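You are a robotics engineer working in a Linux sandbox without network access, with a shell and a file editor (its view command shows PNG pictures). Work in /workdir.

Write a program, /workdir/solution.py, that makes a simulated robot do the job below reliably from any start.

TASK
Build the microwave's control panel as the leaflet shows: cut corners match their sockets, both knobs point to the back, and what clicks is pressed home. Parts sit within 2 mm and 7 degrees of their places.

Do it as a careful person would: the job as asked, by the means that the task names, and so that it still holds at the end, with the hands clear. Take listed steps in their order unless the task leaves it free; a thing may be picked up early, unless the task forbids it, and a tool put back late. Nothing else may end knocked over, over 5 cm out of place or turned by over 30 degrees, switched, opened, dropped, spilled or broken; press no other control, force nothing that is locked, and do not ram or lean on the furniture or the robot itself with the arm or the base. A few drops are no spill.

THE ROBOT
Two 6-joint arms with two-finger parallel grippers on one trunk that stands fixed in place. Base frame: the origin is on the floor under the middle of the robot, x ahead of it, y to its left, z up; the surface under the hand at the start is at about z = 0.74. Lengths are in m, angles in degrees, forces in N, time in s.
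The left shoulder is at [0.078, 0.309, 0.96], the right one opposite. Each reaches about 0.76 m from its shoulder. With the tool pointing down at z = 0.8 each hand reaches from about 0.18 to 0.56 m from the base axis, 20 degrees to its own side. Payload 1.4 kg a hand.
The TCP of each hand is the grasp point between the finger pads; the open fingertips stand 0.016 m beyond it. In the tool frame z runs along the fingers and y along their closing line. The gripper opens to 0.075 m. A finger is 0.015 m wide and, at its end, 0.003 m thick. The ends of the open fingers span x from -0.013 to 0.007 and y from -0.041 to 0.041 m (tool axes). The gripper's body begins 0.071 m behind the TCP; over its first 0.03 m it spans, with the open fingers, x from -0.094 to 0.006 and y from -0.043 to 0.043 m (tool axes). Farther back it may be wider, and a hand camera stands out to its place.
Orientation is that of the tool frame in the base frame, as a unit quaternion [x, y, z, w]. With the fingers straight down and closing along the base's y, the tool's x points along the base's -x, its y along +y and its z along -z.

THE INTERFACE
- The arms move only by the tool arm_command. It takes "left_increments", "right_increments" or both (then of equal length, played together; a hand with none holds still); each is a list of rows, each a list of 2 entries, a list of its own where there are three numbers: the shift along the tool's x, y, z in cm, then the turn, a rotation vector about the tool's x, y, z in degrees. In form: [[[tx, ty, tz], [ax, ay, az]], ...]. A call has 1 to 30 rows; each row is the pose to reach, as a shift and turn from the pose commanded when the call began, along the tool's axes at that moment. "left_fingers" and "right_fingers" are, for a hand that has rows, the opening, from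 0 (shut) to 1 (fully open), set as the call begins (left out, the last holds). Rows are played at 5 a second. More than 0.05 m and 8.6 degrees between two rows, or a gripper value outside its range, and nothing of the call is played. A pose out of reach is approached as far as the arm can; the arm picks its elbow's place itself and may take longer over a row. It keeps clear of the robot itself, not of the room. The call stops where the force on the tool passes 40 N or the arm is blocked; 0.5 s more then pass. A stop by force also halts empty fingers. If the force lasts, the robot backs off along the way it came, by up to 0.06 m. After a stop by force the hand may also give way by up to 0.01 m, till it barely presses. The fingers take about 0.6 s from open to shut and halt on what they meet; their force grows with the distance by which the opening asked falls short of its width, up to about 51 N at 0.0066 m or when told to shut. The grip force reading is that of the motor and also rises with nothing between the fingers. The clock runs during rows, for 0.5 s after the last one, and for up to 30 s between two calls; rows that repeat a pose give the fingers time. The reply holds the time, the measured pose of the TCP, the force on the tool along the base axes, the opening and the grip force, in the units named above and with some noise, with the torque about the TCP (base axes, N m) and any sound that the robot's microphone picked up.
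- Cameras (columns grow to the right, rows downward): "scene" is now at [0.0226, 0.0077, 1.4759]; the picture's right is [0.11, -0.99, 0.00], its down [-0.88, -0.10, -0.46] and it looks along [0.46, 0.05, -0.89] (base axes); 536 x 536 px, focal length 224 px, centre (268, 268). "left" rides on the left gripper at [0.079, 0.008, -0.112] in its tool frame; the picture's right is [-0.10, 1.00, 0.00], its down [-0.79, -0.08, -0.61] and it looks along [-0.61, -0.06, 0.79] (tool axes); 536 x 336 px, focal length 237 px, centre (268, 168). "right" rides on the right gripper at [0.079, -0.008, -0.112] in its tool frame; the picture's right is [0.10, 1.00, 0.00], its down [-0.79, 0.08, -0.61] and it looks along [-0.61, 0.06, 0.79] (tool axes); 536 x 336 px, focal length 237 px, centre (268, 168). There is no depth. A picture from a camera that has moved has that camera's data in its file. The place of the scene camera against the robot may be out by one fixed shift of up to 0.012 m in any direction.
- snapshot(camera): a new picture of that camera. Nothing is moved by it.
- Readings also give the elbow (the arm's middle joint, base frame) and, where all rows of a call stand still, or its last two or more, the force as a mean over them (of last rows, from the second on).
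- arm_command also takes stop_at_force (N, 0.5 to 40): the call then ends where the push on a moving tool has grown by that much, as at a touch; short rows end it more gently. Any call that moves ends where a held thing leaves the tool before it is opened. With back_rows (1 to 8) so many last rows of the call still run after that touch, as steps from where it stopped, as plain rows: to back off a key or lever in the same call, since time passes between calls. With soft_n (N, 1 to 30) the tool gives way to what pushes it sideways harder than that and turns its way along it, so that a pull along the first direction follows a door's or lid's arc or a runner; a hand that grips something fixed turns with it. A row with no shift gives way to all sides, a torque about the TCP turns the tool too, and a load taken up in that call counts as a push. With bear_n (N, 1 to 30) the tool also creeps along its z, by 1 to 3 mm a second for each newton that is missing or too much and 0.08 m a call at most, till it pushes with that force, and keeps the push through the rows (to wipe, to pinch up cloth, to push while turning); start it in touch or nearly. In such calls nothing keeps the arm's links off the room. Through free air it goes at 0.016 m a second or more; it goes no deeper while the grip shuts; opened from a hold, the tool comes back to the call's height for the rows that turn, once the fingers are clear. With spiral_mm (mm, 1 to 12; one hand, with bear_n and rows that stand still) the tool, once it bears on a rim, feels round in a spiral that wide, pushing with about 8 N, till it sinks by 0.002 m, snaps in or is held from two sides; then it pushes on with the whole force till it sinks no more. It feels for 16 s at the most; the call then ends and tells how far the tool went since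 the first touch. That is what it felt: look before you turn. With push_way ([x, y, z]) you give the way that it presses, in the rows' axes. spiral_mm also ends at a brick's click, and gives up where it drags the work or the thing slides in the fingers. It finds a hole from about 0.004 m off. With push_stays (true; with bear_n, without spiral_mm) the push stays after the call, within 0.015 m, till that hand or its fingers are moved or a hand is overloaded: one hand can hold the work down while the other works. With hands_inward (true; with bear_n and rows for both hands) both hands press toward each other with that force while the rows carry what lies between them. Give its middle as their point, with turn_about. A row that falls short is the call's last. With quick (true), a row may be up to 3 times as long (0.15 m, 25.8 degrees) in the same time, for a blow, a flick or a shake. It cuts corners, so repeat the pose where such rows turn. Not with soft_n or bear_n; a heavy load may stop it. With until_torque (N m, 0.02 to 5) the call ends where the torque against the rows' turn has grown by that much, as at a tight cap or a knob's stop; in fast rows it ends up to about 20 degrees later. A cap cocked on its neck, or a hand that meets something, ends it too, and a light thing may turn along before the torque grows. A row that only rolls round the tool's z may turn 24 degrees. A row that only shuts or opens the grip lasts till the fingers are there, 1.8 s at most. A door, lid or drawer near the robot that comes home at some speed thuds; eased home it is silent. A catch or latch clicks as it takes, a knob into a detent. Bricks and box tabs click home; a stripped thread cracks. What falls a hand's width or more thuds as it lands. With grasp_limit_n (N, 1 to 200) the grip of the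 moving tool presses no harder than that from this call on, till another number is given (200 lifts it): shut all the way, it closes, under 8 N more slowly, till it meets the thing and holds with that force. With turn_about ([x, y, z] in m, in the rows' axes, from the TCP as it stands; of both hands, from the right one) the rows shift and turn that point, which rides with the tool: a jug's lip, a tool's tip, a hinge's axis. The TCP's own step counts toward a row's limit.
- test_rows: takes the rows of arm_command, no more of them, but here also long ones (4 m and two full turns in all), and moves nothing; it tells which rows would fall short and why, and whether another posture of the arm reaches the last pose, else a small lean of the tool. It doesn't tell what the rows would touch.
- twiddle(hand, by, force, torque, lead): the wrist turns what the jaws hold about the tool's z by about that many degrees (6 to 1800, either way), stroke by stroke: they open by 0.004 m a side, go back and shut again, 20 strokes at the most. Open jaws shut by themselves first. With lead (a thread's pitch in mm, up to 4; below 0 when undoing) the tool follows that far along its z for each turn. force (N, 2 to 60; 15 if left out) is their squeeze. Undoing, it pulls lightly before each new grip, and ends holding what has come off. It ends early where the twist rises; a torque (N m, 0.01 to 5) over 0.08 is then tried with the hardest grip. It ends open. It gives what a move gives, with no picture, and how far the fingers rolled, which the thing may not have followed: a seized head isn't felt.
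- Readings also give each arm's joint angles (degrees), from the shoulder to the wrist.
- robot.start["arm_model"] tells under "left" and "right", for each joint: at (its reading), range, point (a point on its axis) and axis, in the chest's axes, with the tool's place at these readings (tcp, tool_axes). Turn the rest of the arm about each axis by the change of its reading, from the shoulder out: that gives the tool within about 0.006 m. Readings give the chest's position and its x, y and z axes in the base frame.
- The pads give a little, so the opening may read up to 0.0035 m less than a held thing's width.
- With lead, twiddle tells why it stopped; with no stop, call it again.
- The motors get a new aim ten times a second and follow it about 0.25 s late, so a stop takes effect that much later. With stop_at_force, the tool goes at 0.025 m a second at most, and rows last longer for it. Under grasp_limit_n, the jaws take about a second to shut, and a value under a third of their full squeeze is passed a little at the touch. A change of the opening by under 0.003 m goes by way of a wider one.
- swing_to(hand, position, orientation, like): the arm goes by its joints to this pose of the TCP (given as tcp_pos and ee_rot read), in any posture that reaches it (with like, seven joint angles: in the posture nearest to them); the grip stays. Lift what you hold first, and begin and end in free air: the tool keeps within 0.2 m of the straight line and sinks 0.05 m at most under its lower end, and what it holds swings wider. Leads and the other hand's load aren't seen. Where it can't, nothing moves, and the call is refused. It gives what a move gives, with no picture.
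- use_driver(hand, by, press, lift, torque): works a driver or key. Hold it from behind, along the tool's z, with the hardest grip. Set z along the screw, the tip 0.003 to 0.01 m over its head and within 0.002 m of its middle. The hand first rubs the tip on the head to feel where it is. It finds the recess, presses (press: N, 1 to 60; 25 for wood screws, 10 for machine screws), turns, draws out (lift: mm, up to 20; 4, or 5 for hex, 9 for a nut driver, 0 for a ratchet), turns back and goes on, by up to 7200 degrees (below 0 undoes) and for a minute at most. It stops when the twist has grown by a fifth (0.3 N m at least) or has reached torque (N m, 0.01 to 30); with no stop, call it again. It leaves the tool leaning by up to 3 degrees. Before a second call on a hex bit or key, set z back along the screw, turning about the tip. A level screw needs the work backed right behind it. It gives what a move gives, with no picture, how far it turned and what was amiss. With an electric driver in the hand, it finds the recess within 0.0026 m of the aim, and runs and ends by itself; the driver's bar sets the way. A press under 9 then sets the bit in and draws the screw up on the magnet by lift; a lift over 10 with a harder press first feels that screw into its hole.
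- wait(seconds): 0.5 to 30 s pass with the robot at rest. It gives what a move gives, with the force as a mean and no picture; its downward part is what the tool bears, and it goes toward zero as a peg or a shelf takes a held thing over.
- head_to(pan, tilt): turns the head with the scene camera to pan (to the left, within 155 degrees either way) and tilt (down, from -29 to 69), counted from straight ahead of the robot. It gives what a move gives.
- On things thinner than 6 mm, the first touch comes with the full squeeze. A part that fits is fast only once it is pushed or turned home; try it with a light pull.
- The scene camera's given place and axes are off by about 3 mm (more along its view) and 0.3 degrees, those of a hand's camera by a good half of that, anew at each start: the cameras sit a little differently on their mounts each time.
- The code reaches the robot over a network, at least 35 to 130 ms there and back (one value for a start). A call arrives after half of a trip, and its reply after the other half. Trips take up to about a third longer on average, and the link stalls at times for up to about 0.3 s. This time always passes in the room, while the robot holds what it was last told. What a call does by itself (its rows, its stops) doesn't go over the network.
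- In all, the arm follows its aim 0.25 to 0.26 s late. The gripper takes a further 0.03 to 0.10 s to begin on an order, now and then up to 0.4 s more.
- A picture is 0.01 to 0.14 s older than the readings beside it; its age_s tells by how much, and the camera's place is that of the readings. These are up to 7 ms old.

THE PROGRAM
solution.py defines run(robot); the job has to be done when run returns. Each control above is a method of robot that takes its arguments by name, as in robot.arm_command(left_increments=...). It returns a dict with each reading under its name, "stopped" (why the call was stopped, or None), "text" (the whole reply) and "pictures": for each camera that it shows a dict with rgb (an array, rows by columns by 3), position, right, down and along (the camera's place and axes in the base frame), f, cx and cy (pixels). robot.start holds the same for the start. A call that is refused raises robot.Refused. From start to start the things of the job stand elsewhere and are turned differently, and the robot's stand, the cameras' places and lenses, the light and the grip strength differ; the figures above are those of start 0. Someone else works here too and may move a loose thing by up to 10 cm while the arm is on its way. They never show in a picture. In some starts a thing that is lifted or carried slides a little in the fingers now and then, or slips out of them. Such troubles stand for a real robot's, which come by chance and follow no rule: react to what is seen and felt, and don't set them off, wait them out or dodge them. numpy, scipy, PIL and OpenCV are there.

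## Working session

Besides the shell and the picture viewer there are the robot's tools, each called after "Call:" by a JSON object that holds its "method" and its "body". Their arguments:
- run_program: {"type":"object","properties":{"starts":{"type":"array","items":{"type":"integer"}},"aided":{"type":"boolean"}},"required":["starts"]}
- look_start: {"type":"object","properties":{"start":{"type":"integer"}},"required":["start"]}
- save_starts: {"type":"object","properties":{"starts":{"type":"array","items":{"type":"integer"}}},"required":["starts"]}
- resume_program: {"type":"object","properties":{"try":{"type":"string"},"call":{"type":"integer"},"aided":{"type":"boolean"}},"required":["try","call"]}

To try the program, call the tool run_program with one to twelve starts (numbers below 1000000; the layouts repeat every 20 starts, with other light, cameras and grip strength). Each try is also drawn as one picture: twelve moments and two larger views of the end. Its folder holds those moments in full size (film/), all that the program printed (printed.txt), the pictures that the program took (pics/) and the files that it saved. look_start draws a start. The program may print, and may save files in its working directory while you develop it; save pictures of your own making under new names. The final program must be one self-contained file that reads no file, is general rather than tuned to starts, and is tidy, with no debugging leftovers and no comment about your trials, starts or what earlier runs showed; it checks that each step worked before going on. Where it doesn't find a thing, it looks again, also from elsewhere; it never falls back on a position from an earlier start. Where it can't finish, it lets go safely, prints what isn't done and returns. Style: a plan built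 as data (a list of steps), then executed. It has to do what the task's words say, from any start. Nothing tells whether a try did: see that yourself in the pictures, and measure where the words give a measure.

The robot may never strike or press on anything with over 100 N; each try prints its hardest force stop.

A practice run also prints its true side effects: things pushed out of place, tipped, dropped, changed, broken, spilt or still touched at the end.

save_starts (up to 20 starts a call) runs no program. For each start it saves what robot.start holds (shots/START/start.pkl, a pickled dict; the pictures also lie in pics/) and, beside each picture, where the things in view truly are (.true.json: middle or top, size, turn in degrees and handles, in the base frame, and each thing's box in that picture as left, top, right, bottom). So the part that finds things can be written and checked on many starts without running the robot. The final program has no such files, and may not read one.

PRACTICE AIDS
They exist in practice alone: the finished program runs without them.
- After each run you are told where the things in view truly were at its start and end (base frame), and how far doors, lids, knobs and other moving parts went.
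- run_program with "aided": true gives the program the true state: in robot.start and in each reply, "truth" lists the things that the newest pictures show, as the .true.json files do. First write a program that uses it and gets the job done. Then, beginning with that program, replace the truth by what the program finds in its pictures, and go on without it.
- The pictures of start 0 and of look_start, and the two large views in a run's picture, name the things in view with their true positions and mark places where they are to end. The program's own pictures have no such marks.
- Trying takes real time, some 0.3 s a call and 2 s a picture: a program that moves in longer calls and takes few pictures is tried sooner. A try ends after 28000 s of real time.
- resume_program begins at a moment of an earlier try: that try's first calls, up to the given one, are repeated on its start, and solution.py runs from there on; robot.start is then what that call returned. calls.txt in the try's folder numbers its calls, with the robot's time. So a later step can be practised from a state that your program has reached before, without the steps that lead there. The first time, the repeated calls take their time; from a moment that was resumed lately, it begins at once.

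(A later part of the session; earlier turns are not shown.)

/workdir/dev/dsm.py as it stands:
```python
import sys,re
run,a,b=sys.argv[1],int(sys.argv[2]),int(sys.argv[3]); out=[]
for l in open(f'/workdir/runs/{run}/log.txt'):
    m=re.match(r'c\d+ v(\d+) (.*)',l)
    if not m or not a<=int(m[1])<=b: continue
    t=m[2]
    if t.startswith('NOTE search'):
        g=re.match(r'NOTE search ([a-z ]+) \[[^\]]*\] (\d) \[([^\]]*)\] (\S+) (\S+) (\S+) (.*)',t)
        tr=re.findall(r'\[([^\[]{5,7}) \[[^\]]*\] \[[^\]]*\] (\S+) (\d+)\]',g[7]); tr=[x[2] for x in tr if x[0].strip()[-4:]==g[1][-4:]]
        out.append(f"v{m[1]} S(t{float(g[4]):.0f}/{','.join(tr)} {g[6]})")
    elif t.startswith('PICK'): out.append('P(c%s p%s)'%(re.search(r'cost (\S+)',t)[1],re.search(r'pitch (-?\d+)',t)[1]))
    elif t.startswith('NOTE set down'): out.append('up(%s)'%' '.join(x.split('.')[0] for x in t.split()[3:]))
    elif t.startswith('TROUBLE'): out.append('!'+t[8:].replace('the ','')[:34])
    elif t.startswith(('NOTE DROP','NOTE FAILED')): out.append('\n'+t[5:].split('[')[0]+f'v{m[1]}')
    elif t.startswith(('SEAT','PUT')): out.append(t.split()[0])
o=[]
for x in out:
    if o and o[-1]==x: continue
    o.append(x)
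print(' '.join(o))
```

```bash
cd /workdir && cat src/j_handling.py src/l_job.py src/m_run.py
```

```text
# ---------------------------------------------------------------- looking about

CALIBRATION_VIEWS = ((0, -10, 15, 230, 33), (30, -45, 10, 200, 30), (60, 25, 22, 190, 40), (80, 0, 0, 200, 22), (10, -15, 38, 180, 58),
                     (-10, -85, 22, 180, 45), (70, 0, 5, 290, 42), (90, 50, 20, 170, 42))
SURVEY_VIEWS = ((45, 5, 95, 70, 0, 0), (15, 40, 70, 60, 0, 90), (5, 20, 110, 40, -30, 90), (-25, 40, 70, 50, 0, 90), (-35, 10, 120, 50, -30, 90),
                (-50, 0, 100, 75, 0, 0), (-35, 30, 90, 80, 0, -30), (-15, 40, 80, 60, 30, -90), (-25, 40, 70, 50, -30, -60),
                (-15, 40, 70, 50, -30, -60), (-5, 40, 70, 40, -30, -30), (0, 10, 85, 80, 0, 0))


def placed(things):
    return [(thing.kind.shape, thing.pose) for thing in things]


def others_than(bench, thing):
    return placed(other for other in bench.things if other is not thing)


def terrain_of(bench, margin=4.0):
    held = [arm.held for arm in bench.arms]
    return Terrain(bench.board, placed(thing for thing in bench.things if thing not in held), margin)


def park(bench, arm):
    home = np.array([48 * arm.outward, 0, 100, 65, 0, 0.0])
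    if np.abs(arm.joints - home).max() > 6:
        travel(arm, arm.pose_at(home), terrain_of(bench), headroom=50)


def make_way(bench, arm):
    for other in bench.arms:
        if other is not arm:
            park(bench, other)


def viewpoint(arm, target, heading, pitch, distance, lean):
    """The tool pose whose camera sees the target from that distance, on a line that leans so far from the vertical."""
    R = pointing(heading, pitch)
    eye = target + distance * (turn(2, heading) @ turn(1, -lean))[:, 2]
    return frame(eye - R @ arm.mount[:3, 3], R)


def learn_arm(bench, arm, stray):
    """Looks for the board, if it isn't known yet, and then at it from many sides; stray shifts the search along x."""
    s = arm.outward
    for y, heading in ((30, -10), (-60, -25), (120, 0)):
        if bench.board is None:
            with suppress(Trouble):
                travel(arm, viewpoint(arm, np.array([520 + stray, s * y, 0]), s * heading, 15, 290, 32), terrain_of(bench))
                bench.look(arm)
    for y, heading, pitch, distance, lean in CALIBRATION_VIEWS if bench.board is not None else ():
        poses = (viewpoint(arm, apply(bench.board, [-s * y, 0, 0]), s * heading, pitch + more, distance, min(lean + more, 60))
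                 for more in range(0, 30, 5))
        pose = next((pose for pose in poses if arm.leeway(pose) > 8), None)
        if pose is not None:
            with suppress(Trouble):
                travel(arm, pose, terrain_of(bench), headroom=70)
                bench.look(arm)
    park(bench, arm)


def take_bearings(bench):
    """Finds the board and calibrates both arms on it."""
    for arm in bench.arms:
        found = bench.find_mount(arm)
        park(bench, arm)
        if not found:
            bench.find_mount(arm)
    for stray in (0, -40, 40):
        for arm in bench.arms:
            if len(arm.sightings) < 5:
                learn_arm(bench, arm, stray)
    if any(len(arm.sightings) < 5 for arm in bench.arms):
        raise Trouble('the board is not to be seen')
    bench.board_sigmas = (0.01, 0.01, 0.001)


def look_around(bench, stray=0.0, wanted=lambda: False):
    """Surveys the whole table, or until something that is wanted shows; stray varies the views by some degrees."""
    for arm in bench.arms:
        make_way(bench, arm)
        for joints in SURVEY_VIEWS:
            joints = (joints + bench.rng.uniform(-stray, stray, 6) * [1, 0, 0, 0.3, 0.5, 2]) * arm.outward ** np.array([1, 0, 0, 0, 1, 1])
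            with suppress(Trouble):
                travel(arm, arm.pose_at(joints), terrain_of(bench), FULL_OPENING, headroom=70)
                bench.survey(bench.look(arm))
            if wanted():
                return


def views_of(bench, spot, distance, swings):
    """Yields views of a spot from that distance, swung round it by these angles, with the arm that gets there best."""
    arm = min(bench.arms, key=lambda arm: apart(arm.root, spot) + 0.5 * apart(arm.pose, spot))
    make_way(bench, arm)
    toward = np.degrees(np.arctan2(*(spot - arm.root)[1::-1, 3]))
    terrain = terrain_of(bench)
    for swing in swings:
        poses = (viewpoint(arm, spot[:3, 3], toward + swing, pitch, distance, pitch + 18) for pitch in (15, 25, 35, 0, 45, -15))
        pose = next((pose for pose in poses if arm.leeway(pose) > 5 and terrain.clearance(pose, hand_points(FULL_OPENING)) > 15
                     and reachable(arm, pose, 0)), None)
        if pose is not None:
            travel(arm, pose, terrain, FULL_OPENING, headroom=40)
            yield bench.look(arm, learn=False)


# ---------------------------------------------------------------- taking up and setting down

SLIDES = np.vstack([lattice([0], [0, 4, 8], [-18, -8, 8, 18]), lattice([0], [-3, 0, 3, 6, 9, 12], [0]), lattice([-2.5, 2.5], [0], [0])])


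def spread(*sigmas):
    return np.diag(np.array(sigmas, float) ** 2)


def along_sight(eye, pose, sigma):
    """The covariance of a shift of the pose along the line of sight."""
    ray = np.r_[unit(apply(inv(pose), eye)), 0, 0, 0]
    return sigma ** 2 * np.outer(ray, ray)


def sight_shift(camera, pose, height):
    """The shift along the line of sight that raises a part by that height."""
    sight = pose[:3, 3] - camera[:3, 3]
    return sight * height / sight[2]


def refine(view, camera, kind, pose, doubt, blockers=(), blur=0.6):
    """Updates a part's pose of that covariance from a picture taken at that camera pose; its size there may be off by blur pixels.

    The fit's support is not a number where too little of the part shows.
    """
    T = inv(camera) @ pose
    size_bias = along_sight(camera[:3, 3], pose, blur * T[2, 3] ** 2 / (view.focus * kind.size[:2].mean()))
    prior = np.linalg.inv(doubt)
    fit = fit_edges(view, kind.shape, T, prior, blockers, bias=size_bias + spread(0.05, 0.05, 0.05, 0.5, 0.5, 0.1))
    if kind in KNOBS:
        fit.pose = by_pointer(view, kind, fit.pose, 24)
    return Fit(camera @ fit.pose, prior + fit.information, fit.support if fit.count > 30 else np.nan, fit.count, fit.evidence)


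def seen_in(bench, views, thing, pose, doubt):
    """A part's pose as these views have it, going by this guess, and the mean support."""
    supports = []
    for view in views:
        fit = refine(view, view.pose, thing.kind, pose, doubt, bench.around(view, thing), 2.5)
        pose, doubt = fit.pose, fit.doubt
        supports += [] if np.isnan(fit.support) else [fit.support]
    return pose, np.mean(supports or 0)


def nearest_turn(kind, pose, like):
    """The same placing of a symmetric part, turned to be closest to another."""
    angle = gap(pose, like)[5]
    return pose @ frame(yaw=angle - wrap(angle, kind.period))


def reachable(arm, T, height):
    path = np.vstack([np.linspace(arm.joints, arm.joints_at(raised(T, height + 60)), 5)[1:], arm.joints_at(raised(T, np.array([height, 0]))),
                      arm.joints_at(frame([-8, 0, -6]) @ T)])
    return arm.allows(path)


def first_reachable(hold, choices):
    for _, pose, is_seat in choices:
        if reachable(hold.arm, pose @ hold.tool, 25):
            return pose, is_seat
    raise Trouble('the hand can take its part nowhere')


def rise(arm, height):
    """Lifts the hand straight up, or as nearly so as the arm reaches."""
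    T = raised(arm.pose, height)
    if arm.leeway(T) > 0:
        arm.glide(T, learn=False)
    else:
        arm.follow(lifted(arm.joints[None], np.array([height])), pace=0.6, learn=False)
    if height > 20:
        arm.realign()


def inspect(bench, arm, thing):
    """Looks at a loose part from close by. Returns the view, and by how much the part is turned against what was known."""
    kind, view = thing.kind, bench.look(arm)
    if thing.askew:
        fit = refine(view, view.pose, kind, thing.pose, spread(1.5, 1.5, 1.5, 4, 4, 4), bench.around(view, thing))
    else:
        fit = recognise(view, thing.looks, thing.pose, bench.around(view, thing))
    pose, support = nearest_turn(kind, fit.pose, thing.pose), fit.support
    note('  inspect', pose[:3, 3], yaw_of(pose), support, truth_at(pose, 25))  #D
    if not support > 0.6:
        bench.forget(thing, thing.pose)
        bench.survey(view)
        raise Trouble(f'the {kind.name} is not where it was')
    before, thing.pose, thing.score, thing.distance = thing.pose, pose, support, 200
    return view, gap(before, pose)[5]


def pick(bench, thing, choices):
    """Takes a part up in the first of these ways that the robot allows, and returns the hold as it turned out."""
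    kind = thing.kind
    for cost, hold, opening in choices[:30]:
        make_way(bench, hold.arm)
        if reachable(hold.arm, thing.pose @ hold.tool, HOVER):
            break
        thing.tried += (hold,)
    else:
        raise Trouble(f'no hand can take the {kind.name}')
    arm = hold.arm
    note('PICK', kind.name, thing.pose[:2, 3], yaw_of(thing.pose), arm.side, 'cost', cost, 'width', hold.grip.width, 'opening', opening, 'short', hold.grip.short, 'tip', hold.grip.tip, 'pitch', np.degrees(np.arcsin(-hold.tool[2, 0])), 'heading', wrap(yaw_of(thing.pose @ hold.tool) - 180))  #D
    travel(arm, raised(thing.pose @ hold.tool, HOVER), terrain_of(bench), opening)
    view, turned = inspect(bench, arm, thing)
    if kind.round and not hold.seats:
        hold.tool = frame(yaw=-turned) @ hold.tool
    elif abs(turned) > 12:
        raise Trouble(f'the {kind.name} lies another way round')
    thing.tried += (hold,)
    doubt = along_sight(view.pose[:3, 3], thing.pose, 1.0 if view.anchored else 2.0) + spread(0.5, 0.5, 0.3, 0.6, 0.6, 2)
    pose = first = view.to_arm @ thing.pose
    slack = 1.1 if hold.seats or kind in (FUSE, FASCIA) else min(2.5, (kind.top - hold.grip.tip) / 3)

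    def tool():
        steady = frame(yaw=gap(pose, first)[5] * kind.round)
        return (pose if thing.askew else level(pose, pose[2, 3])) @ steady @ hold.tool

    def follow_up(motion):
        view = bench.look(arm, anchor=False)
        fit = refine(view, view.pose, thing.looks, pose, doubt + motion, bench.around(view, thing))
        note('  track', gap(pose, fit.pose), fit.support, 'z', fit.pose[2, 3], 'tool', gap(fit.pose @ hold.tool, arm.pose))  #D
        if fit.support < 0.4:
            raise Trouble(f'lost sight of the {kind.name}')
        return fit.pose, fit.doubt

    arm.settle(raised(tool(), 14), 2.5, 4)
    pose, doubt = follow_up(spread(0.5, 0.5, 0.3, 0.1, 0.1, 0.3))
    for _ in range(3):
        arm.settle(tool(), 1.8, slack)
        pose, doubt = follow_up(spread(0.4, 0.4, 0.25, 0.1, 0.1, 0.3))
        miss = arm.pose[:3, 3] - tool()[:3, 3]
        if np.hypot(*miss[:2]) < 2.5 and abs(miss[2]) < slack + 0.4:
            break
    if miss[2] > 4:
        raise Trouble(f'the fingers do not get down beside the {kind.name}')
    if hold.grip.width < 10 and not thing.askew:
        arm.work([(2, raised(tool(), -2), 0 * UP), (2, raised(tool(), -2), -UP)], PAD[0])
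        note('NOTE table', apply(arm.pose, PAD)[:, 2].min() - pose[2, 3])  #D
        pose = frame(0.8 * sight_shift(arm.pose @ arm.mount, pose, np.clip(apply(arm.pose, PAD)[:, 2].min() - pose[2, 3], -3, 2))) @ pose
    arm.grip(0)
    note('  gripped', arm.opening, arm.reply[f'{arm.side}_grasp_force'])  #D
    grip, skew = hold.grip, 0 if kind.round else hold.skew
    excess = arm.opening + 1.3 - grip.width
    if not -3.5 < excess < 3.5 + (3 if thing.askew else 0.25 * skew):
        bench.forget(thing, thing.pose)
        raise Trouble(f'the fingers missed the {kind.name}')
    jammed = (skew > 5 or tilt_of(thing.pose) > 20) and excess > 1.6
    if jammed:
        grip = replace(grip, width=grip.width + excess, seats=False)
    arm.held, arm.in_hand = thing, pinched(grip, inv(arm.pose) @ pose, turns=not (kind.round or jammed))
    arm.hand_doubt = in_pads(arm, np.eye(4), 0.8, 0.3, 0.8, 0.4, 1.0, 0.4) + doubt * np.outer(*2 * [[1, 1, 1, 0, 0, 0]])
    arm.hand_doubt[5, 5] += 25 * kind.round
    arm.hand_doubt[2, 2] -= 0.55
    thing.askew = False
    check_hold(bench, arm, bench.look(arm, anchor=False), 0.6)
    rise(arm, 25)
    check_hold(bench, arm, bench.look(arm, anchor=False), 0.6)
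    return Hold(arm, inv(arm.in_hand), grip)


def pinched(grip, in_hand, turns):
    """Where shutting fingers leave a part: upright midway between the pads and, if it turns, with its sides flat against them."""
    centre = frame([grip.x, 0, grip.tip + 3])
    T = in_hand @ centre
    across = T[1, :3] * [1, 1, 0]
    across = T[:3, :3] @ unit(np.round(across) if turns else across)
    axis = np.cross(across, [0, 1, 0])
    return frame(T[:3, 3] * [1, 0, 1], rot(unit(axis) * np.degrees(np.arcsin(np.linalg.norm(axis)))) @ T[:3, :3]) @ inv(centre)


def in_pads(arm, axes, *sigmas):
    """The covariance of the held part's pose for these spreads of a shift and turn between the pads, along axes of the tool."""
    across = carry_over(inv(arm.in_hand) @ frame([0, 0, 11]) @ axes)
    return across @ spread(*sigmas) @ across.T


def check_hold(bench, arm, view, blur=2.5):
    """Measures anew how the part sits in the hand; it may have slid down, or turned about the line between the pads."""
    kind, blockers = arm.held.kind, bench.around(view, arm.held)
    if arm.opening < EMPTY:
        raise Trouble(f'the {kind.name} slipped out')
    plumb = frame(R=turn(1, np.degrees(np.arctan2(-arm.pose[2, 0], -arm.pose[2, 2]))))
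    doubt = arm.hand_doubt + in_pads(arm, plumb, 0.12, 0.08, 0.5, 0.05, 0.6, 0.05) + spread(0, 0, 0, 0, 0, kind.round)
    best = refine(view, arm.mount, kind, arm.in_hand, doubt, blockers, blur)
    if best.support < 0.78 and kind is not FUSE:
        doubt, pads = doubt + in_pads(arm, plumb, 0.7, 0.1, 2, 0.1, 3, 0.1), frame([0, 0, 11]) @ plumb

        def plausibility(fit):
            aside, _, drop, _, swing, _ = gap(inv(fit.pose) @ pads, inv(arm.in_hand) @ pads)
            return fit.evidence - 0.012 * abs(swing) - 0.04 * abs(aside) - 0.03 * max(0, drop - 8) - 0.01 * max(0, -drop)

        others = [refine(view, arm.mount, kind, pads @ nudge([aside, 0, drop, 0, swing, 0]) @ inv(pads) @ arm.in_hand, doubt, blockers)
                  for aside, drop, swing in SLIDES]
        others = [fit for fit in others if fit.support > 0 and apply(inv(fit.pose), PAD)[:, 2].min() < kind.top]
        best = max([best, *others], key=lambda fit: plausibility(fit) + 0.05 * (fit is best))
    note('  in hand', gap(arm.in_hand, best.pose), best.support, 'opening', arm.opening)  #D
    if np.abs(gap(arm.in_hand, best.pose) / [1, 1, 1, 3, 3, 3]).max() > 1.6: note('NOTE slid', np.round(gap(arm.in_hand, best.pose)).astype(int).tolist(), best.support)  #D
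    if best.support < 0.42:
        raise Shifted(f'the {kind.name} has shifted in the fingers')
    arm.in_hand, arm.hand_doubt = best.pose, best.doubt


def let_go(bench, hold, pose):
    """Opens the fingers halfway to whatever stands beside them and rises straight up, leaving the part at that pose."""
    arm, terrain = hold.arm, terrain_of(bench, margin=0.3)
    tool = raised(pose @ inv(arm.in_hand), 2)
    free = next((more for more in range(2, 28) if terrain.clearance(tool, finger_points(hold.grip.width + more), -9) < 0), 28)
    if arm.load.any():
        arm.relax()
    arm.held.pose, arm.held = pose, None
    arm.grip(min(max(hold.grip.width, arm.opening) + np.clip(free / 2, 4, 0.7 * hold.grip.room), FULL_OPENING))
    rise(arm, 32)


def put(bench, hold, spot):
    """Sets the held part down on the table, even if it no longer shows how it sits in the hand."""
    arm = hold.arm
    note('PUT', spot[:2, 3], yaw_of(spot))  #D
    travel(arm, raised(spot, 20) @ inv(arm.in_hand), terrain_of(bench))
    view = bench.look(arm)
    with suppress(Shifted):
        check_hold(bench, arm, view)
    down = view.to_arm @ spot @ inv(arm.in_hand)
    arm.work([(3, raised(down, 4), 0 * UP), (3, raised(down, -2), 0 * UP), (3, raised(down, -2), -2 * UP)], foot_of(hold))
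    note('  down', gap(view.to_arm @ spot, arm.pose @ arm.in_hand))  #D
    let_go(bench, hold, level(inv(view.to_arm) @ arm.pose @ arm.in_hand))


def foot_of(hold):
    """The point of the held part's foot that lies under the fingers, in the tool's frame."""
    return apply(hold.arm.in_hand, [hold.grip.x, 0, 0])


# ---------------------------------------------------------------- the job

PLAN = [
    Step(FUSE, -18, 5.1, 9.8, onto_clips, press=(0, 0, 6)),
    Step(BUZZER, 50, 0, RIM, into_socket, press=(0, 0, 13)),
    Step(RELAY, -74, 0, RIM, into_socket, press=(0, 0, 16.5)),
    Step(DISPLAY, -114, 0, RIM, into_socket, press=(0, 0, 17)),
    Step(TIMER, 14, 0, RIM, into_socket),
    Step(SELECTOR, -44, 0, RIM, into_socket),
    Step(SWITCH, 74, 0, RIM, into_socket, press=(0, 0, 15.5)),
    Step(SWITCH, 98, 0, RIM, into_socket, press=(0, 0, 15.5)),
    Step(PLUNGER, 126, 0, RIM, into_socket),
    Step(START_KEY, 98, 9, 13.4, over_peg, plug=(12, 20)),
    Step(STOP_KEY, 74, 9, 13.4, over_peg, plug=(12, 20)),
    Step(FASCIA, 0, 7.5, 18, onto_posts, press=(-15, 0, 16)),
    Step(BEZEL, -114, 20.4, 23.5, into_socket, press=(0, 0, 3.4), plug=(42.8, 18.3)),
    Step(SMALL_KNOB, -44, 24.5, 34, over_peg, press=(0, 0, 17), plug=(6, 6)),
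    Step(LARGE_KNOB, 14, 24.5, 34, over_peg, press=(0, 0, 17), plug=(6, 6)),
]
COVER = [step.kind for step in PLAN].index(FASCIA)


def look_at(bench, spot, wanted):
    """Surveys a spot on the table from close by and from several sides, until something that is wanted shows."""
    for view in views_of(bench, level(spot), 260, (0, 45, -45)):
        bench.survey(view)
        if wanted():
            return


def find(bench, kind):
    """The likeliest loose part of that kind; if none is known, it is looked for where it was last, among surplus sightings, and everywhere."""
    def candidates():
        return [thing for thing in bench.loose() if thing.kind is kind]

    def enough():
        return sum(thing.score > 0.6 for thing in candidates()) >= bench.lacks(kind)

    lost = bench.missed.pop(kind, None)
    if lost is not None and (lost.tried or not enough()) and not search(bench, kind, lost.pose) and not enough():
        look_at(bench, lost.pose, enough)
    for thing in sorted(bench.loose(), key=worth):
        if not candidates() and sum(other.kind is thing.kind for other in bench.loose()) > bench.lacks(thing.kind):
            thing.score = min(thing.score, 0.3)
            look_at(bench, thing.pose, candidates)
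    if not candidates():
        look_around(bench, 10, candidates)
    spots = [*bench.board @ frame(lattice([0, -110, 110], [0], [0])), *frame(lattice([350, 650], np.arange(-400, 401, 200), [0]), yaw=-90)]
    for spot in sorted(spots, key=lambda spot: apart(spot, bench.board if lost is None else lost.pose)):
        if not candidates():
            search(bench, kind, spot)
    if not candidates():
        raise Missing(f'the {kind.name} is nowhere to be seen')
    return max(candidates(), key=worth)


def clear_the_way(bench, thing, seats):
    """Moves aside the loose part that stands most in the way of the hand."""
    movable = [other for other in bench.loose() if other is not thing and other.kind.grips and apart(other.pose, thing.pose) < 280]
    routes = Routes(bench, thing.kind, placed(other for other in bench.things if other not in (thing, *movable)), seats)
    ways = fallen_picks(bench, thing, routes.sockets) if thing.askew else routes.picks(thing)
    if not ways or not movable:
        bench.forget(thing, thing.pose)
        raise Trouble(f'no hand can take the {thing.kind.name}')
    _, hold, opening = ways[0]
    blocker = min(movable, key=lambda other: Terrain(None, placed([other])).clearance(thing.pose @ hold.tool, hand_points(opening))
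                  + apart(other.pose, thing.pose) / 1000)
    routes = Routes(bench, blocker.kind, others_than(bench, blocker) + [(ELBOW_ROOM, level(thing.pose @ hold.tool))])
    hold = pick(bench, blocker, routes.picks(blocker))
    put(bench, hold, first_reachable(hold, routes.puts(hold, blocker.pose))[0])


def bring(bench, step):
    """Takes a part to its seat, righting it and changing grip on the table as often as needed."""
    seats, thing = step.seats(bench.board), None
    for _ in range(7):
        thing = thing if thing in bench.things else find(bench, step.kind)
        routes = Routes(bench, step.kind, others_than(bench, thing), seats)
        if tilt_of(thing.pose) < 20 and (ways := routes.picks(thing)):
            hold = pick(bench, thing, ways)
            pose, is_seat = first_reachable(hold, routes.puts(hold, thing.pose))
            if is_seat:
                return seat(bench, hold, step, pose)
            put(bench, hold, pose)
        elif thing.askew and (ways := fallen_picks(bench, thing, routes.sockets)):
            set_down(bench, pick(bench, thing, ways))
        else:
            clear_the_way(bench, thing, seats)
    raise Trouble(f'the {step.kind.name} comes no nearer to its seat')


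def free_hand(bench, arm):
    if arm.held is not None and arm.opening > EMPTY:
        arm.relax()
        rise(arm, 25)
        grip = min(arm.held.kind.grips, key=lambda grip: abs(grip.width - arm.opening))
        set_down(bench, Hold(arm, inv(arm.in_hand), grip))
    elif arm.held is not None:
        bench.forget(arm.held, arm.pose @ arm.in_hand)
        arm.held = None
    if terrain_of(bench).clearance(arm.pose, hand_points(arm.opening)) < 15:
        arm.grip(min(arm.opening + 6, FULL_OPENING))
        rise(arm, 35)
    arm.realign()


def recover(bench):
    """Gets the hands empty and clear after trouble, and tells whether they are empty."""
    for arm in bench.arms:
        for _ in range(4):
            try:
                free_hand(bench, arm)
                break
            except Trouble as trouble:
                print(f'While freeing the {arm.side} hand: {trouble}.')
                note('TROUBLE', 'in recovery:', trouble)  #D
    return all(arm.held is None for arm in bench.arms)


def fitted_in(bench, step):
    return next((thing for thing in bench.things if thing.fitted and thing.kind is step.kind
                 and apart(thing.pose, step.seats(bench.board)[0]) < 5), None)


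def sits_right(step, thing, pose, support):
    miss = np.abs(gap(thing.pose, pose))
    if thing.kind is FUSE:
        return support > 0.55 and miss[0] < 2.5
    return support > 0.55 and np.hypot(*miss[:2]) < 1.8 and miss[2] < 2.6 and np.hypot(*miss[3:5]) < 5.5 and miss[5] < 6.5


def examine(bench, step, thing):
    """How far a part in its seat is off. If a look from several sides bears out that it sits wrong, it counts as loose again."""
    arm = min(bench.arms, key=lambda arm: apart(arm.pose, thing.pose))
    views = [bench.look(arm, learn=False)] if apart(arm.pose, thing.pose) < 45 else []
    pose, support = how_it_sits(bench, views, step, thing) if views else (thing.pose, 0.0)
    if not sits_right(step, thing, pose, support):
        views = list(views_of(bench, raised(thing.pose, 12), 185, (-40, 40)))
        pose, support = how_it_sits(bench, views, step, thing)
    if not sits_right(step, thing, pose, support):
        thing.fitted, thing.askew, thing.pose = False, True, pose
        if support < 0.55:
            bench.forget(thing, pose)
        raise Trouble(f'the {thing.kind.name} does not sit right')
    return gap(thing.pose, pose)


def unlatched(bench):
    """How many of the fitted parts that click are not clicked home."""
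    return sum(step.press is not None and fitted_in(bench, step) is not None for step in PLAN) - clicks(bench) - len(bench.silent)


def latch_fuse(bench, step, fuse):
    """Presses the fuse in once it is seen to lie between the end stops. If nothing ever clicks, the clips are empty."""
    for _ in range(3):
        examine(bench, step, fuse)
        for _ in range(3):
            centre_fuse(bench, fuse)
            if abs(examine(bench, step, fuse)[1]) < 0.7:
                break
        poke(bench, fuse, step.press)
        if unlatched(bench) <= 0 and abs(examine(bench, step, fuse)[1]) < 1.5:
            return
    if unlatched(bench) > 0:
        bench.forget(fuse, fuse.pose)
    raise Trouble('the fuse does not go home')


def make_fast(bench, step):
    """Checks a part that has been let go and presses it till it clicks, and after it any neighbour that was heard to come out."""
    thing = fitted_in(bench, step)
    if thing.kind is FUSE:
        latch_fuse(bench, step, thing)
    elif step.press is None or thing.kind in KNOBS:
        examine(bench, step, thing)
    covered = fitted_in(bench, PLAN[COVER]) is not None
    for other in sorted(PLAN[COVER:] if covered else PLAN, key=lambda other: abs(other.x - step.x)):
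        if unlatched(bench) > 0 and other.press is not None and fitted_in(bench, other) is not None:
            examine(bench, other, fitted_in(bench, other))
            poke(bench, fitted_in(bench, other), other.press)
    if unlatched(bench) > 0:
        note('NOTE UNLATCHED')  #D
        bench.silent += [step.kind] * unlatched(bench)


def review(bench, steps):
    """Goes over the parts that merely rest in their seats, as the hands may have brushed them since."""
    for step in steps:
        if step.press is None or step.kind in KNOBS or fitted_in(bench, step) is None:
            carry_out(bench, step)


def carry_out(bench, step):
    for _ in range(7):
        try:
            if fitted_in(bench, step) is None:
                if step is PLAN[COVER]:
                    review(bench, PLAN[:COVER])
                bring(bench, step)
            make_fast(bench, step)
            return
        except Trouble as trouble:
            print(f'Taking up the {step.kind.name} again: {trouble}.')
            note('TROUBLE', trouble)  #D
            if not recover(bench) or isinstance(trouble, Missing):
                break
    raise Trouble(f'the {step.kind.name} could not be fitted')


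def withdraw(bench):
    """Empties the hands and takes them clear of the work."""
    recover(bench)
    for arm in bench.arms:
        with suppress(Trouble):
            park(bench, arm)


def run(robot):
    bench = Bench(robot)
    try:
        take_bearings(bench)
        look_around(bench)
        checkpoint(bench)  #D
        for step in PLAN:
            carry_out(bench, step)
            checkpoint(bench)  #D
        review(bench, PLAN[COVER:])
    except Trouble as trouble:
        print(f'Giving up: {trouble}.')
    withdraw(bench)
    undone = [f'the {step.kind.name} is not fitted' for step in PLAN if fitted_in(bench, step) is None]
    undone += [f'a click is missing after fitting the {kind.name}' for kind in bench.silent]
    print('Not done: ' + '; '.join(undone) + '.' if undone else 'The panel is built.')
```

```bash
cd /workdir && cat src/k_fallen.py; python3 dev/dsm.py 045_start129 218 240 | cut -c1-260 | head -80
```

```text
# ---------------------------------------------------------------- finding and righting a part that has fallen

# How far the tone of each paint may stray in a picture; a vivid paint strays more.
TONE_SIGMAS = [0.45, 0.14, 0.12] + np.outer(np.maximum(0, np.hypot(*tone(RGB).T[1:]) - 0.4), [0, 0.25, 0.13])
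QUARTER_TURNS = Rotation.create_group('O').as_matrix()
WIDE_PITCHES = (-33, -27, *PITCHES, 57)
# Which end face shows a pattern: the relay's top (1) is printed, and keycaps and knobs are hollow underneath (-1).
PATTERNED = {RELAY: 1} | dict.fromkeys(KEYS + KNOBS, -1)


class Traces:
    """What a view shows beyond the known things: for each paint and pixel, how much better that paint explains it than they do."""

    def __init__(self, bench, view, kind):
        self.view, self.kind = view, kind
        scene = [(shape, bench.board) for shape in (BOLT_TABS, BOARD, CLIPS)] + placed(thing for thing in bench.things if thing.fitted)
        solids = [(apply(T, np.vstack([low, high])), PAINTS.index(paint)) for shape, T in scene for low, high, paint in shape.solids]
        expected = np.zeros(view.rgb.shape[:2], 'i2')
        for corners, paint in sorted(solids, key=lambda solid: solid[0][:, 2].max()):
            cv2.fillConvexPoly(expected, cv2.convexHull(np.round(view.pixel(corners) * 8).astype('i4')), paint, shift=3)
        present = np.array([cv2.dilate((expected == paint).astype('u1'), np.ones((3, 3), 'u1')) > 0 for paint in range(len(PAINTS))])
        for thing in bench.loose():
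            if thing.kind is not kind and thing.score > 0.5:
                present[np.unique(thing.kind.shape.paints)] |= view.cover(bench.in_the_way(view, [thing]), 3)
        seen = Colours(view, []).open & view.inside(view.grid(), 0)
        likeness = self.likeness(np.where(seen, expected, -1))
        self.gains = np.log(likeness / (likeness * present).max(0)).clip(-1, 1.5).astype('f4') * seen
        self.image = np.dstack([view.tone, self.gains[np.unique(kind.shape.paints)].max(0)])

    def likeness(self, expected):
        """How like each paint each pixel is. A pale paint may lie in shade; what is brighter than most of the fascia is not the fascia."""
        tones, fascia = self.view.tone, PAINTS.index('fascia')
        cast = np.median((tones - tone(RGB)[expected])[expected >= 0], 0) if expected.max() >= 0 else 0
        misses = (tones - cast - tone(RGB)[:, None, None]) / TONE_SIGMAS[:, None, None]
        misses[..., 0] *= np.where((misses[..., 0] < 0) & (RGB.min(1) > 150)[:, None, None], 0.65, 1)
        if (expected == fascia).sum() > 500:
            brighter = (tones[..., 0] - np.percentile(tones[expected == fascia, 0], 75)) / 0.09
            misses[fascia, ..., 0] = np.where(brighter > 0, brighter, np.minimum(misses[fascia, ..., 0], 0))
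        return 0.03 + np.exp(-0.5 * (misses ** 2).sum(-1))

    def patch(self, spots):
        """How much there is of the part's paints about these points."""
        blur = 0.25 * self.kind.size.min() * self.view.focus / 240
        return sample(cv2.GaussianBlur(self.image[..., 3], (0, 0), blur), self.view.pixel(spots))

    def outline(self, poses, width):
        """For each pose, how well the part's outline, taken that wide, parts its own paints from the rest of the picture."""
        shape, view = self.kind.shape, self.view
        points, a, b = (values[::len(shape.points) // 200 + 1] for values in (shape.points, shape.face_a, shape.face_b))
        T = inv(view.pose) @ poses
        eye = inv(T)[:, :3, 3]
        rim = (eye @ a.T > (points * a).sum(1)) != (eye @ b.T > (points * b).sum(1))
        soft = cv2.GaussianBlur(self.image, (0, 0), 0.6 * width)
        inner, outer = (sample(soft, view.project(apply(T, points + side * width * unit(a + b)))) for side in (-1, 1))
        edge = np.tanh(np.linalg.norm(inner[..., :3] - outer[..., :3], axis=2) / 0.3)
        return ((inner[..., 3] - np.maximum(outer[..., 3], 0) + 0.7 * edge) * rim).sum(1) / (rim.sum(1) + 1)

    def filling(self, pose):
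        """The gain over all the pixels that the part would fill, as a share of its usual area."""
        shape, view, T = self.kind.shape, self.view, inv(self.view.pose) @ pose
        v, u = np.nonzero(view.cover([(shape, T)]))
        faces = shape.cast(T, view.rays(np.c_[u, v]))[1] if len(u) else np.zeros(0, int)
        area = self.kind.size @ np.roll(self.kind.size, 1) / 2 * (view.focus / T[2, 3]) ** 2
        return (self.gains[shape.paints[faces], v, u] * (faces >= 0)).sum() / area

    def pattern(self, pose):
        """Up to 1 where the patterned end shows its pattern; down to -1 where it shows none, or where the plain end shows one."""
        kind = self.kind
        sight = unit(apply(inv(pose), self.view.pose[:3, 3]))[2]
        face = lattice(*np.outer(kind.size[:2], np.linspace(-0.27, 0.27, 12)), [kind.size[2] * (sight > 0)])
        light = sample(self.view.tone, self.view.pixel(apply(pose, face))[None])[..., 0]
        contrast = np.tanh((np.ptp(np.percentile(light, (15, 85))) - 0.11) / 0.05)
        expected = np.clip(2 * sight, -1, 1) ** 3 * PATTERNED.get(kind, 0)
        return expected * (contrast if expected > 0 else max(contrast, 0))


def about_middle(kind, poses, motions):
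    return poses @ kind.middle @ motions @ inv(kind.middle)


def climb(bench, traces, poses, widths):
    """Improves each of these poses by random steps that get finer. Returns them, the best first."""
    kind = traces[0].kind
    turning = np.degrees(2.6 / np.hypot(kind.size[[1, 0, 0]], kind.size[[2, 2, 1]]))
    for width in widths:
        steps = bench.rng.normal(size=(len(poses), 30, 6)) * np.r_[1, 1, 1, turning] * width * np.linspace(0, 1, 30)[:, None]
        trials = about_middle(kind, poses[:, None], nudge(steps))
        scores = sum(trace.outline(trials.reshape(-1, 4, 4), width) for trace in traces).reshape(len(poses), -1)
        poses = trials[np.arange(len(poses)), scores.argmax(1)]
    return poses[np.argsort(-scores.max(1))]


def leads(bench, traces, near, reach):
    """Rough poses at which a fallen part may rest within that reach, the best first."""
    kind, rng, count = traces[0].kind, bench.rng, 8000
    terrain = terrain_of(bench, margin=0.3)
    spots = lattice(*2 * [np.arange(-reach, reach + 1, 3)], [0]) + near[:3, 3] * [1, 1, 0]
    spots[:, 2] = terrain.under(spots) + kind.size.min() / 2
    shown = np.mean([trace.patch(spots[None])[0] for trace in traces], 0)
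    chance = np.exp(5 * shown - apart(frame(spots), near) / 50)
    spots = rng.choice(spots, count, p=chance / chance.sum()) + rng.normal(size=(count, 3)) * 2
    sides = np.where(rng.random((count, 1, 1)) < 0.5, np.eye(3), rng.choice(QUARTER_TURNS, count))
    axes = rot(rng.normal(size=(count, 3)) * rng.uniform(0, 20, (count, 1))) @ turn(2, rng.uniform(0, 360, count)) @ sides
    if kind is FASCIA:
        axes = near[:3, :3] @ rot(rng.normal(size=(count, 3)) * [12, 3, 6])
        spots = near[:3, 3] + rng.normal(size=(count, 3)) * reach / 7
    poses = frame(spots, axes) @ inv(kind.middle)
    points = kind.shape.points[::len(kind.shape.points) // 80 + 1]
    poses = raised(poses, -terrain.clearance(poses, points) - rng.uniform(0, 5, count))
    scores = sum(np.concatenate([trace.outline(some, 2.5) for some in np.array_split(poses, 8)]) for trace in traces)
    poses = poses[np.argsort(-scores)[:1000]]
    crowd = np.tril(apart(poses[:, None] @ kind.middle, poses @ kind.middle) < 20).sum(1)
    return climb(bench, traces, poses[crowd <= (12 if reach > 50 else 40)][:50], (3, 2.5, 2, 2, 1.5, 1.5, 1.2, 1.2))


def wobble(kind, pose):
    """The turn that would bring a part to rest on its nearest face."""
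    normals = ConvexHull(kind.shape.corners).equations[:, :3]
    axis = np.cross(normals[(normals @ pose[2, :3]).argmin()], -pose[2, :3])
    return unit(axis) * np.degrees(np.arcsin(min(1, np.linalg.norm(axis))))


def locate(bench, views, kind, near):
    """The likeliest reading of a fallen part at that spot, whichever way up it lies. On level ground it must rest on a face."""
    traces, terrain = [Traces(bench, view, kind) for view in views], terrain_of(bench, margin=1.0)

    def on_the_level(pose):
        return np.ptp(terrain.under(apply(pose, kind.shape.points))) < 1

    def rested(pose):
        return about_middle(kind, pose, frame(R=rot(wobble(kind, pose))))

    def reading(pose):
        thing = Thing(kind, pose, distance=200, askew=True, fell=True)
        for _ in range(2):
            pose, support = seen_in(bench, views, thing, rested(pose) if on_the_level(pose) else pose, spread(1.5, 1.5, 1.5, 5, 5, 5))
        filling, pattern = np.mean([(trace.filling(pose), trace.pattern(pose)) for trace in traces], 0)
        lean = np.linalg.norm(wobble(kind, pose)) * on_the_level(pose)
        thing.pose, thing.score = pose, support + 0.35 * np.tanh(1.3 * filling) + 0.1 * pattern + 0.04 * pose[2, 2] - 0.01 * lean
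        thing.feat = (support, filling, pattern, pose[2, 2], lean)  #D
        return thing

    poses, turns, found = leads(bench, traces, near, 15), frame(R=QUARTER_TURNS), []
    turned = climb(bench, traces, about_middle(kind, poses[0], turns), (2, 2, 1.5, 1.5, 1.2, 1.2))
    poses = [*poses[:8], *turned[:12], *about_middle(kind, rested(poses[0]), turns)]
    for _ in range(4):
        found = sorted(found + [reading(pose) for pose in poses], key=lambda thing: -thing.score)
        poses = [about_middle(kind, thing.pose, nudge(bench.rng.normal(size=6) * [2, 2, 2, 6, 6, 6])) for thing in found[:8] * 2]
    DBG['found'] = found  #D
    return found[0]


def search(bench, kind, near):
    """Looks for a part that may have fallen about there, and then closely at each lead. Takes it into the list and tells whether it showed."""
    traces = [Traces(bench, view, kind) for view in views_of(bench, frame([-30, 0, 0]) @ level(near, 15), 290, (0, 50, -50))]
    fillings = [(np.mean([trace.filling(pose) for trace in traces]), pose) for pose in leads(bench, traces, near, 160)] if traces else []
    spots, found = [pose @ kind.middle for filling, pose in sorted(fillings, key=lambda entry: -entry[0]) if filling > 0.05], []
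    for _ in range(3):
        if spots and not any(thing.score > 0.98 for thing in found):
            views = list(views_of(bench, spots[0], 200, (0, 50, -50)))
            found += [locate(bench, views, kind, spots[0])] if views else []
            if views: note('NOTE search', kind.name, spots[0][:3, 3], len(views), (found[-1].pose @ kind.middle)[:3, 3], tilt_of(found[-1].pose), yaw_of(found[-1].pose), found[-1].score, truth_at(found[-1].pose, 30))  #D
            spots = [spot for spot in spots if apart(spot, spots[0]) > 20]
    found = [thing for thing in found if thing.score > 0.8]
    if found:
        take_in(bench, max(found, key=lambda thing: thing.score))
    return bool(found)


def take_in(bench, thing):
    """Enters a part that was found by a search, in place of whatever was believed to stand there."""
    if thing.kind is FUSE:
        thing.pose = about_middle(FUSE, thing.pose, frame(R=turn(1, np.degrees(np.arctan2(*thing.pose[2, [0, 2]])))))
    if tilt_of(thing.pose) < 8 and thing.pose[2, 3] < 4:
        thing.pose, thing.askew = level(thing.pose), False
    thing.score = 0.8
    bench.things = [other for other in bench.things if other.fitted or other.kind is BLOCK or not clash(other, thing)
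                    or other.kind is not thing.kind and other.score > 0.6] + [thing]


def releases(tool):
    """Ways to let go of a part that is held any way round, the best first: cost, the hand's pitch and the quarter turns left to go.

    The wrist turns it as near upright as it can, and it drops the rest of the way.
    """
    ways = []
    for quarters in range(-2, 3):
        needed = np.degrees(np.arctan2(-tool[2, 0], -tool[2, 2])) - 90 * quarters
        ways += [(3.5 * abs(quarters) + abs(needed - pitch) / 15 + ((pitch - 19) / 42) ** 2, pitch, quarters)
                 for pitch in {*WIDE_PITCHES, np.clip(needed, WIDE_PITCHES[0], WIDE_PITCHES[-1])} if abs(needed - pitch) < 33]
    return sorted(ways)


def fallen_picks(bench, thing, terrain):
    """Ways to take up a part that leans or lies on its side, about a closing line that is nearly level."""
    kind, found = thing.kind, []
    for grip, skew in product(kind.grips, (0, -16, 16, -32, 32)):
        closing = turn(2, skew) @ thing.pose[:3, :3] @ turn(2, grip.heading)[:, 1]
        if abs(closing[2]) > 0.65:
            continue
        ahead = unit(np.cross(closing, UP))
        waist = frame(apply(thing.pose, [grip.x, 0, (grip.tip + kind.top) / 2]), np.c_[ahead, closing, np.cross(ahead, closing)])
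        for depth, arm, room in product((6, 4, 2, 0), bench.arms, (18, 11, 6)):
            tools = waist @ np.array([grasp(Grip(0, 0, grip.width, -depth), pitch) for pitch in WIDE_PITCHES])
            opening = min(grip.width + room + 0.3 * abs(skew), FULL_OPENING)
            costs = strain(arm, tools, opening, terrain) + np.where(apply(tools, PAD)[..., 2].min(1) > 0, 0, np.inf)
            costs += ((6 - depth) / 5.5) ** 2 + 6 / room + 3 * abs(closing[2]) + abs(skew / 9) ** 1.3
            for tool, cost in zip(inv(thing.pose) @ tools[np.isfinite(costs)], costs[np.isfinite(costs)]):
                hold = Hold(arm, tool, replace(grip, seats=False))
                found.append((cost + releases(tool)[0][0] + sum(map(hold.likeness, thing.tried)), hold, opening))
    return sorted(found, key=lambda entry: entry[0])


def leaning_rests(ground, hold, origin):
    """Where to let go of a part that is held any way round: on its foot, or else on a side from which it can be righted next."""
    kind, choices = ground.kind, []
    spots = (ground.free_spots()[:, None] @ frame(yaw=np.arange(0, 360, kind.period))).reshape(-1, 4, 4)
    for price, pitch, quarters in releases(hold.tool)[:6]:
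        lean = frame(R=pointing(0, pitch) @ hold.tool[:3, :3].T) @ inv(kind.middle)
        lean = raised(lean, -apply(lean, kind.shape.corners)[:, 2].min())
        righting = Hold(hold.arm, grasp(Grip(0, 0, 0, 4), -20 if quarters > 0 else 48), hold.grip)
        onward = price + (ground.staging(righting, spots) if quarters else 0)
        choices += [(cost, spot @ lean, False) for cost, spot, _ in ground.rests(replace(hold, tool=lean @ hold.tool), origin, spots, onward)]
    return sorted(choices, key=lambda entry: entry[0])


def set_down(bench, hold):
    """Puts a held part on a free spot of the table. One that has fallen is looked at afresh from there."""
    arm, thing = hold.arm, hold.arm.held
    ground, here = Ground(bench, thing.kind, others_than(bench, thing)), arm.pose @ arm.in_hand
    spot = first_reachable(hold, leaning_rests(ground, hold, here))[0]
    note('NOTE set down', tilt_of(thing.pose), tilt_of(spot))  #D
    put(bench, hold, spot)
    if thing.fell or tilt_of(spot) > 5:
        bench.forget(thing, spot @ thing.kind.middle)


SEAT P(c5.37 p56) PUT !right arm was stopped: stopped in 
```

```bash
cd /workdir; cat dev/x_full.py | head -120
```

```text
final_run = run
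def shown(*a, real=print):
    note('PRINT', *a)
    if not a[0].startswith(('Taking', 'While')): real(a[0][:90])
def run(robot):
    globals()["print"] = shown
    try:
        final_run(robot)
    except Exception as e:
        import traceback
        note('CRASH', traceback.format_exc())
        print('CRASH ' + repr(e)[:100])
```

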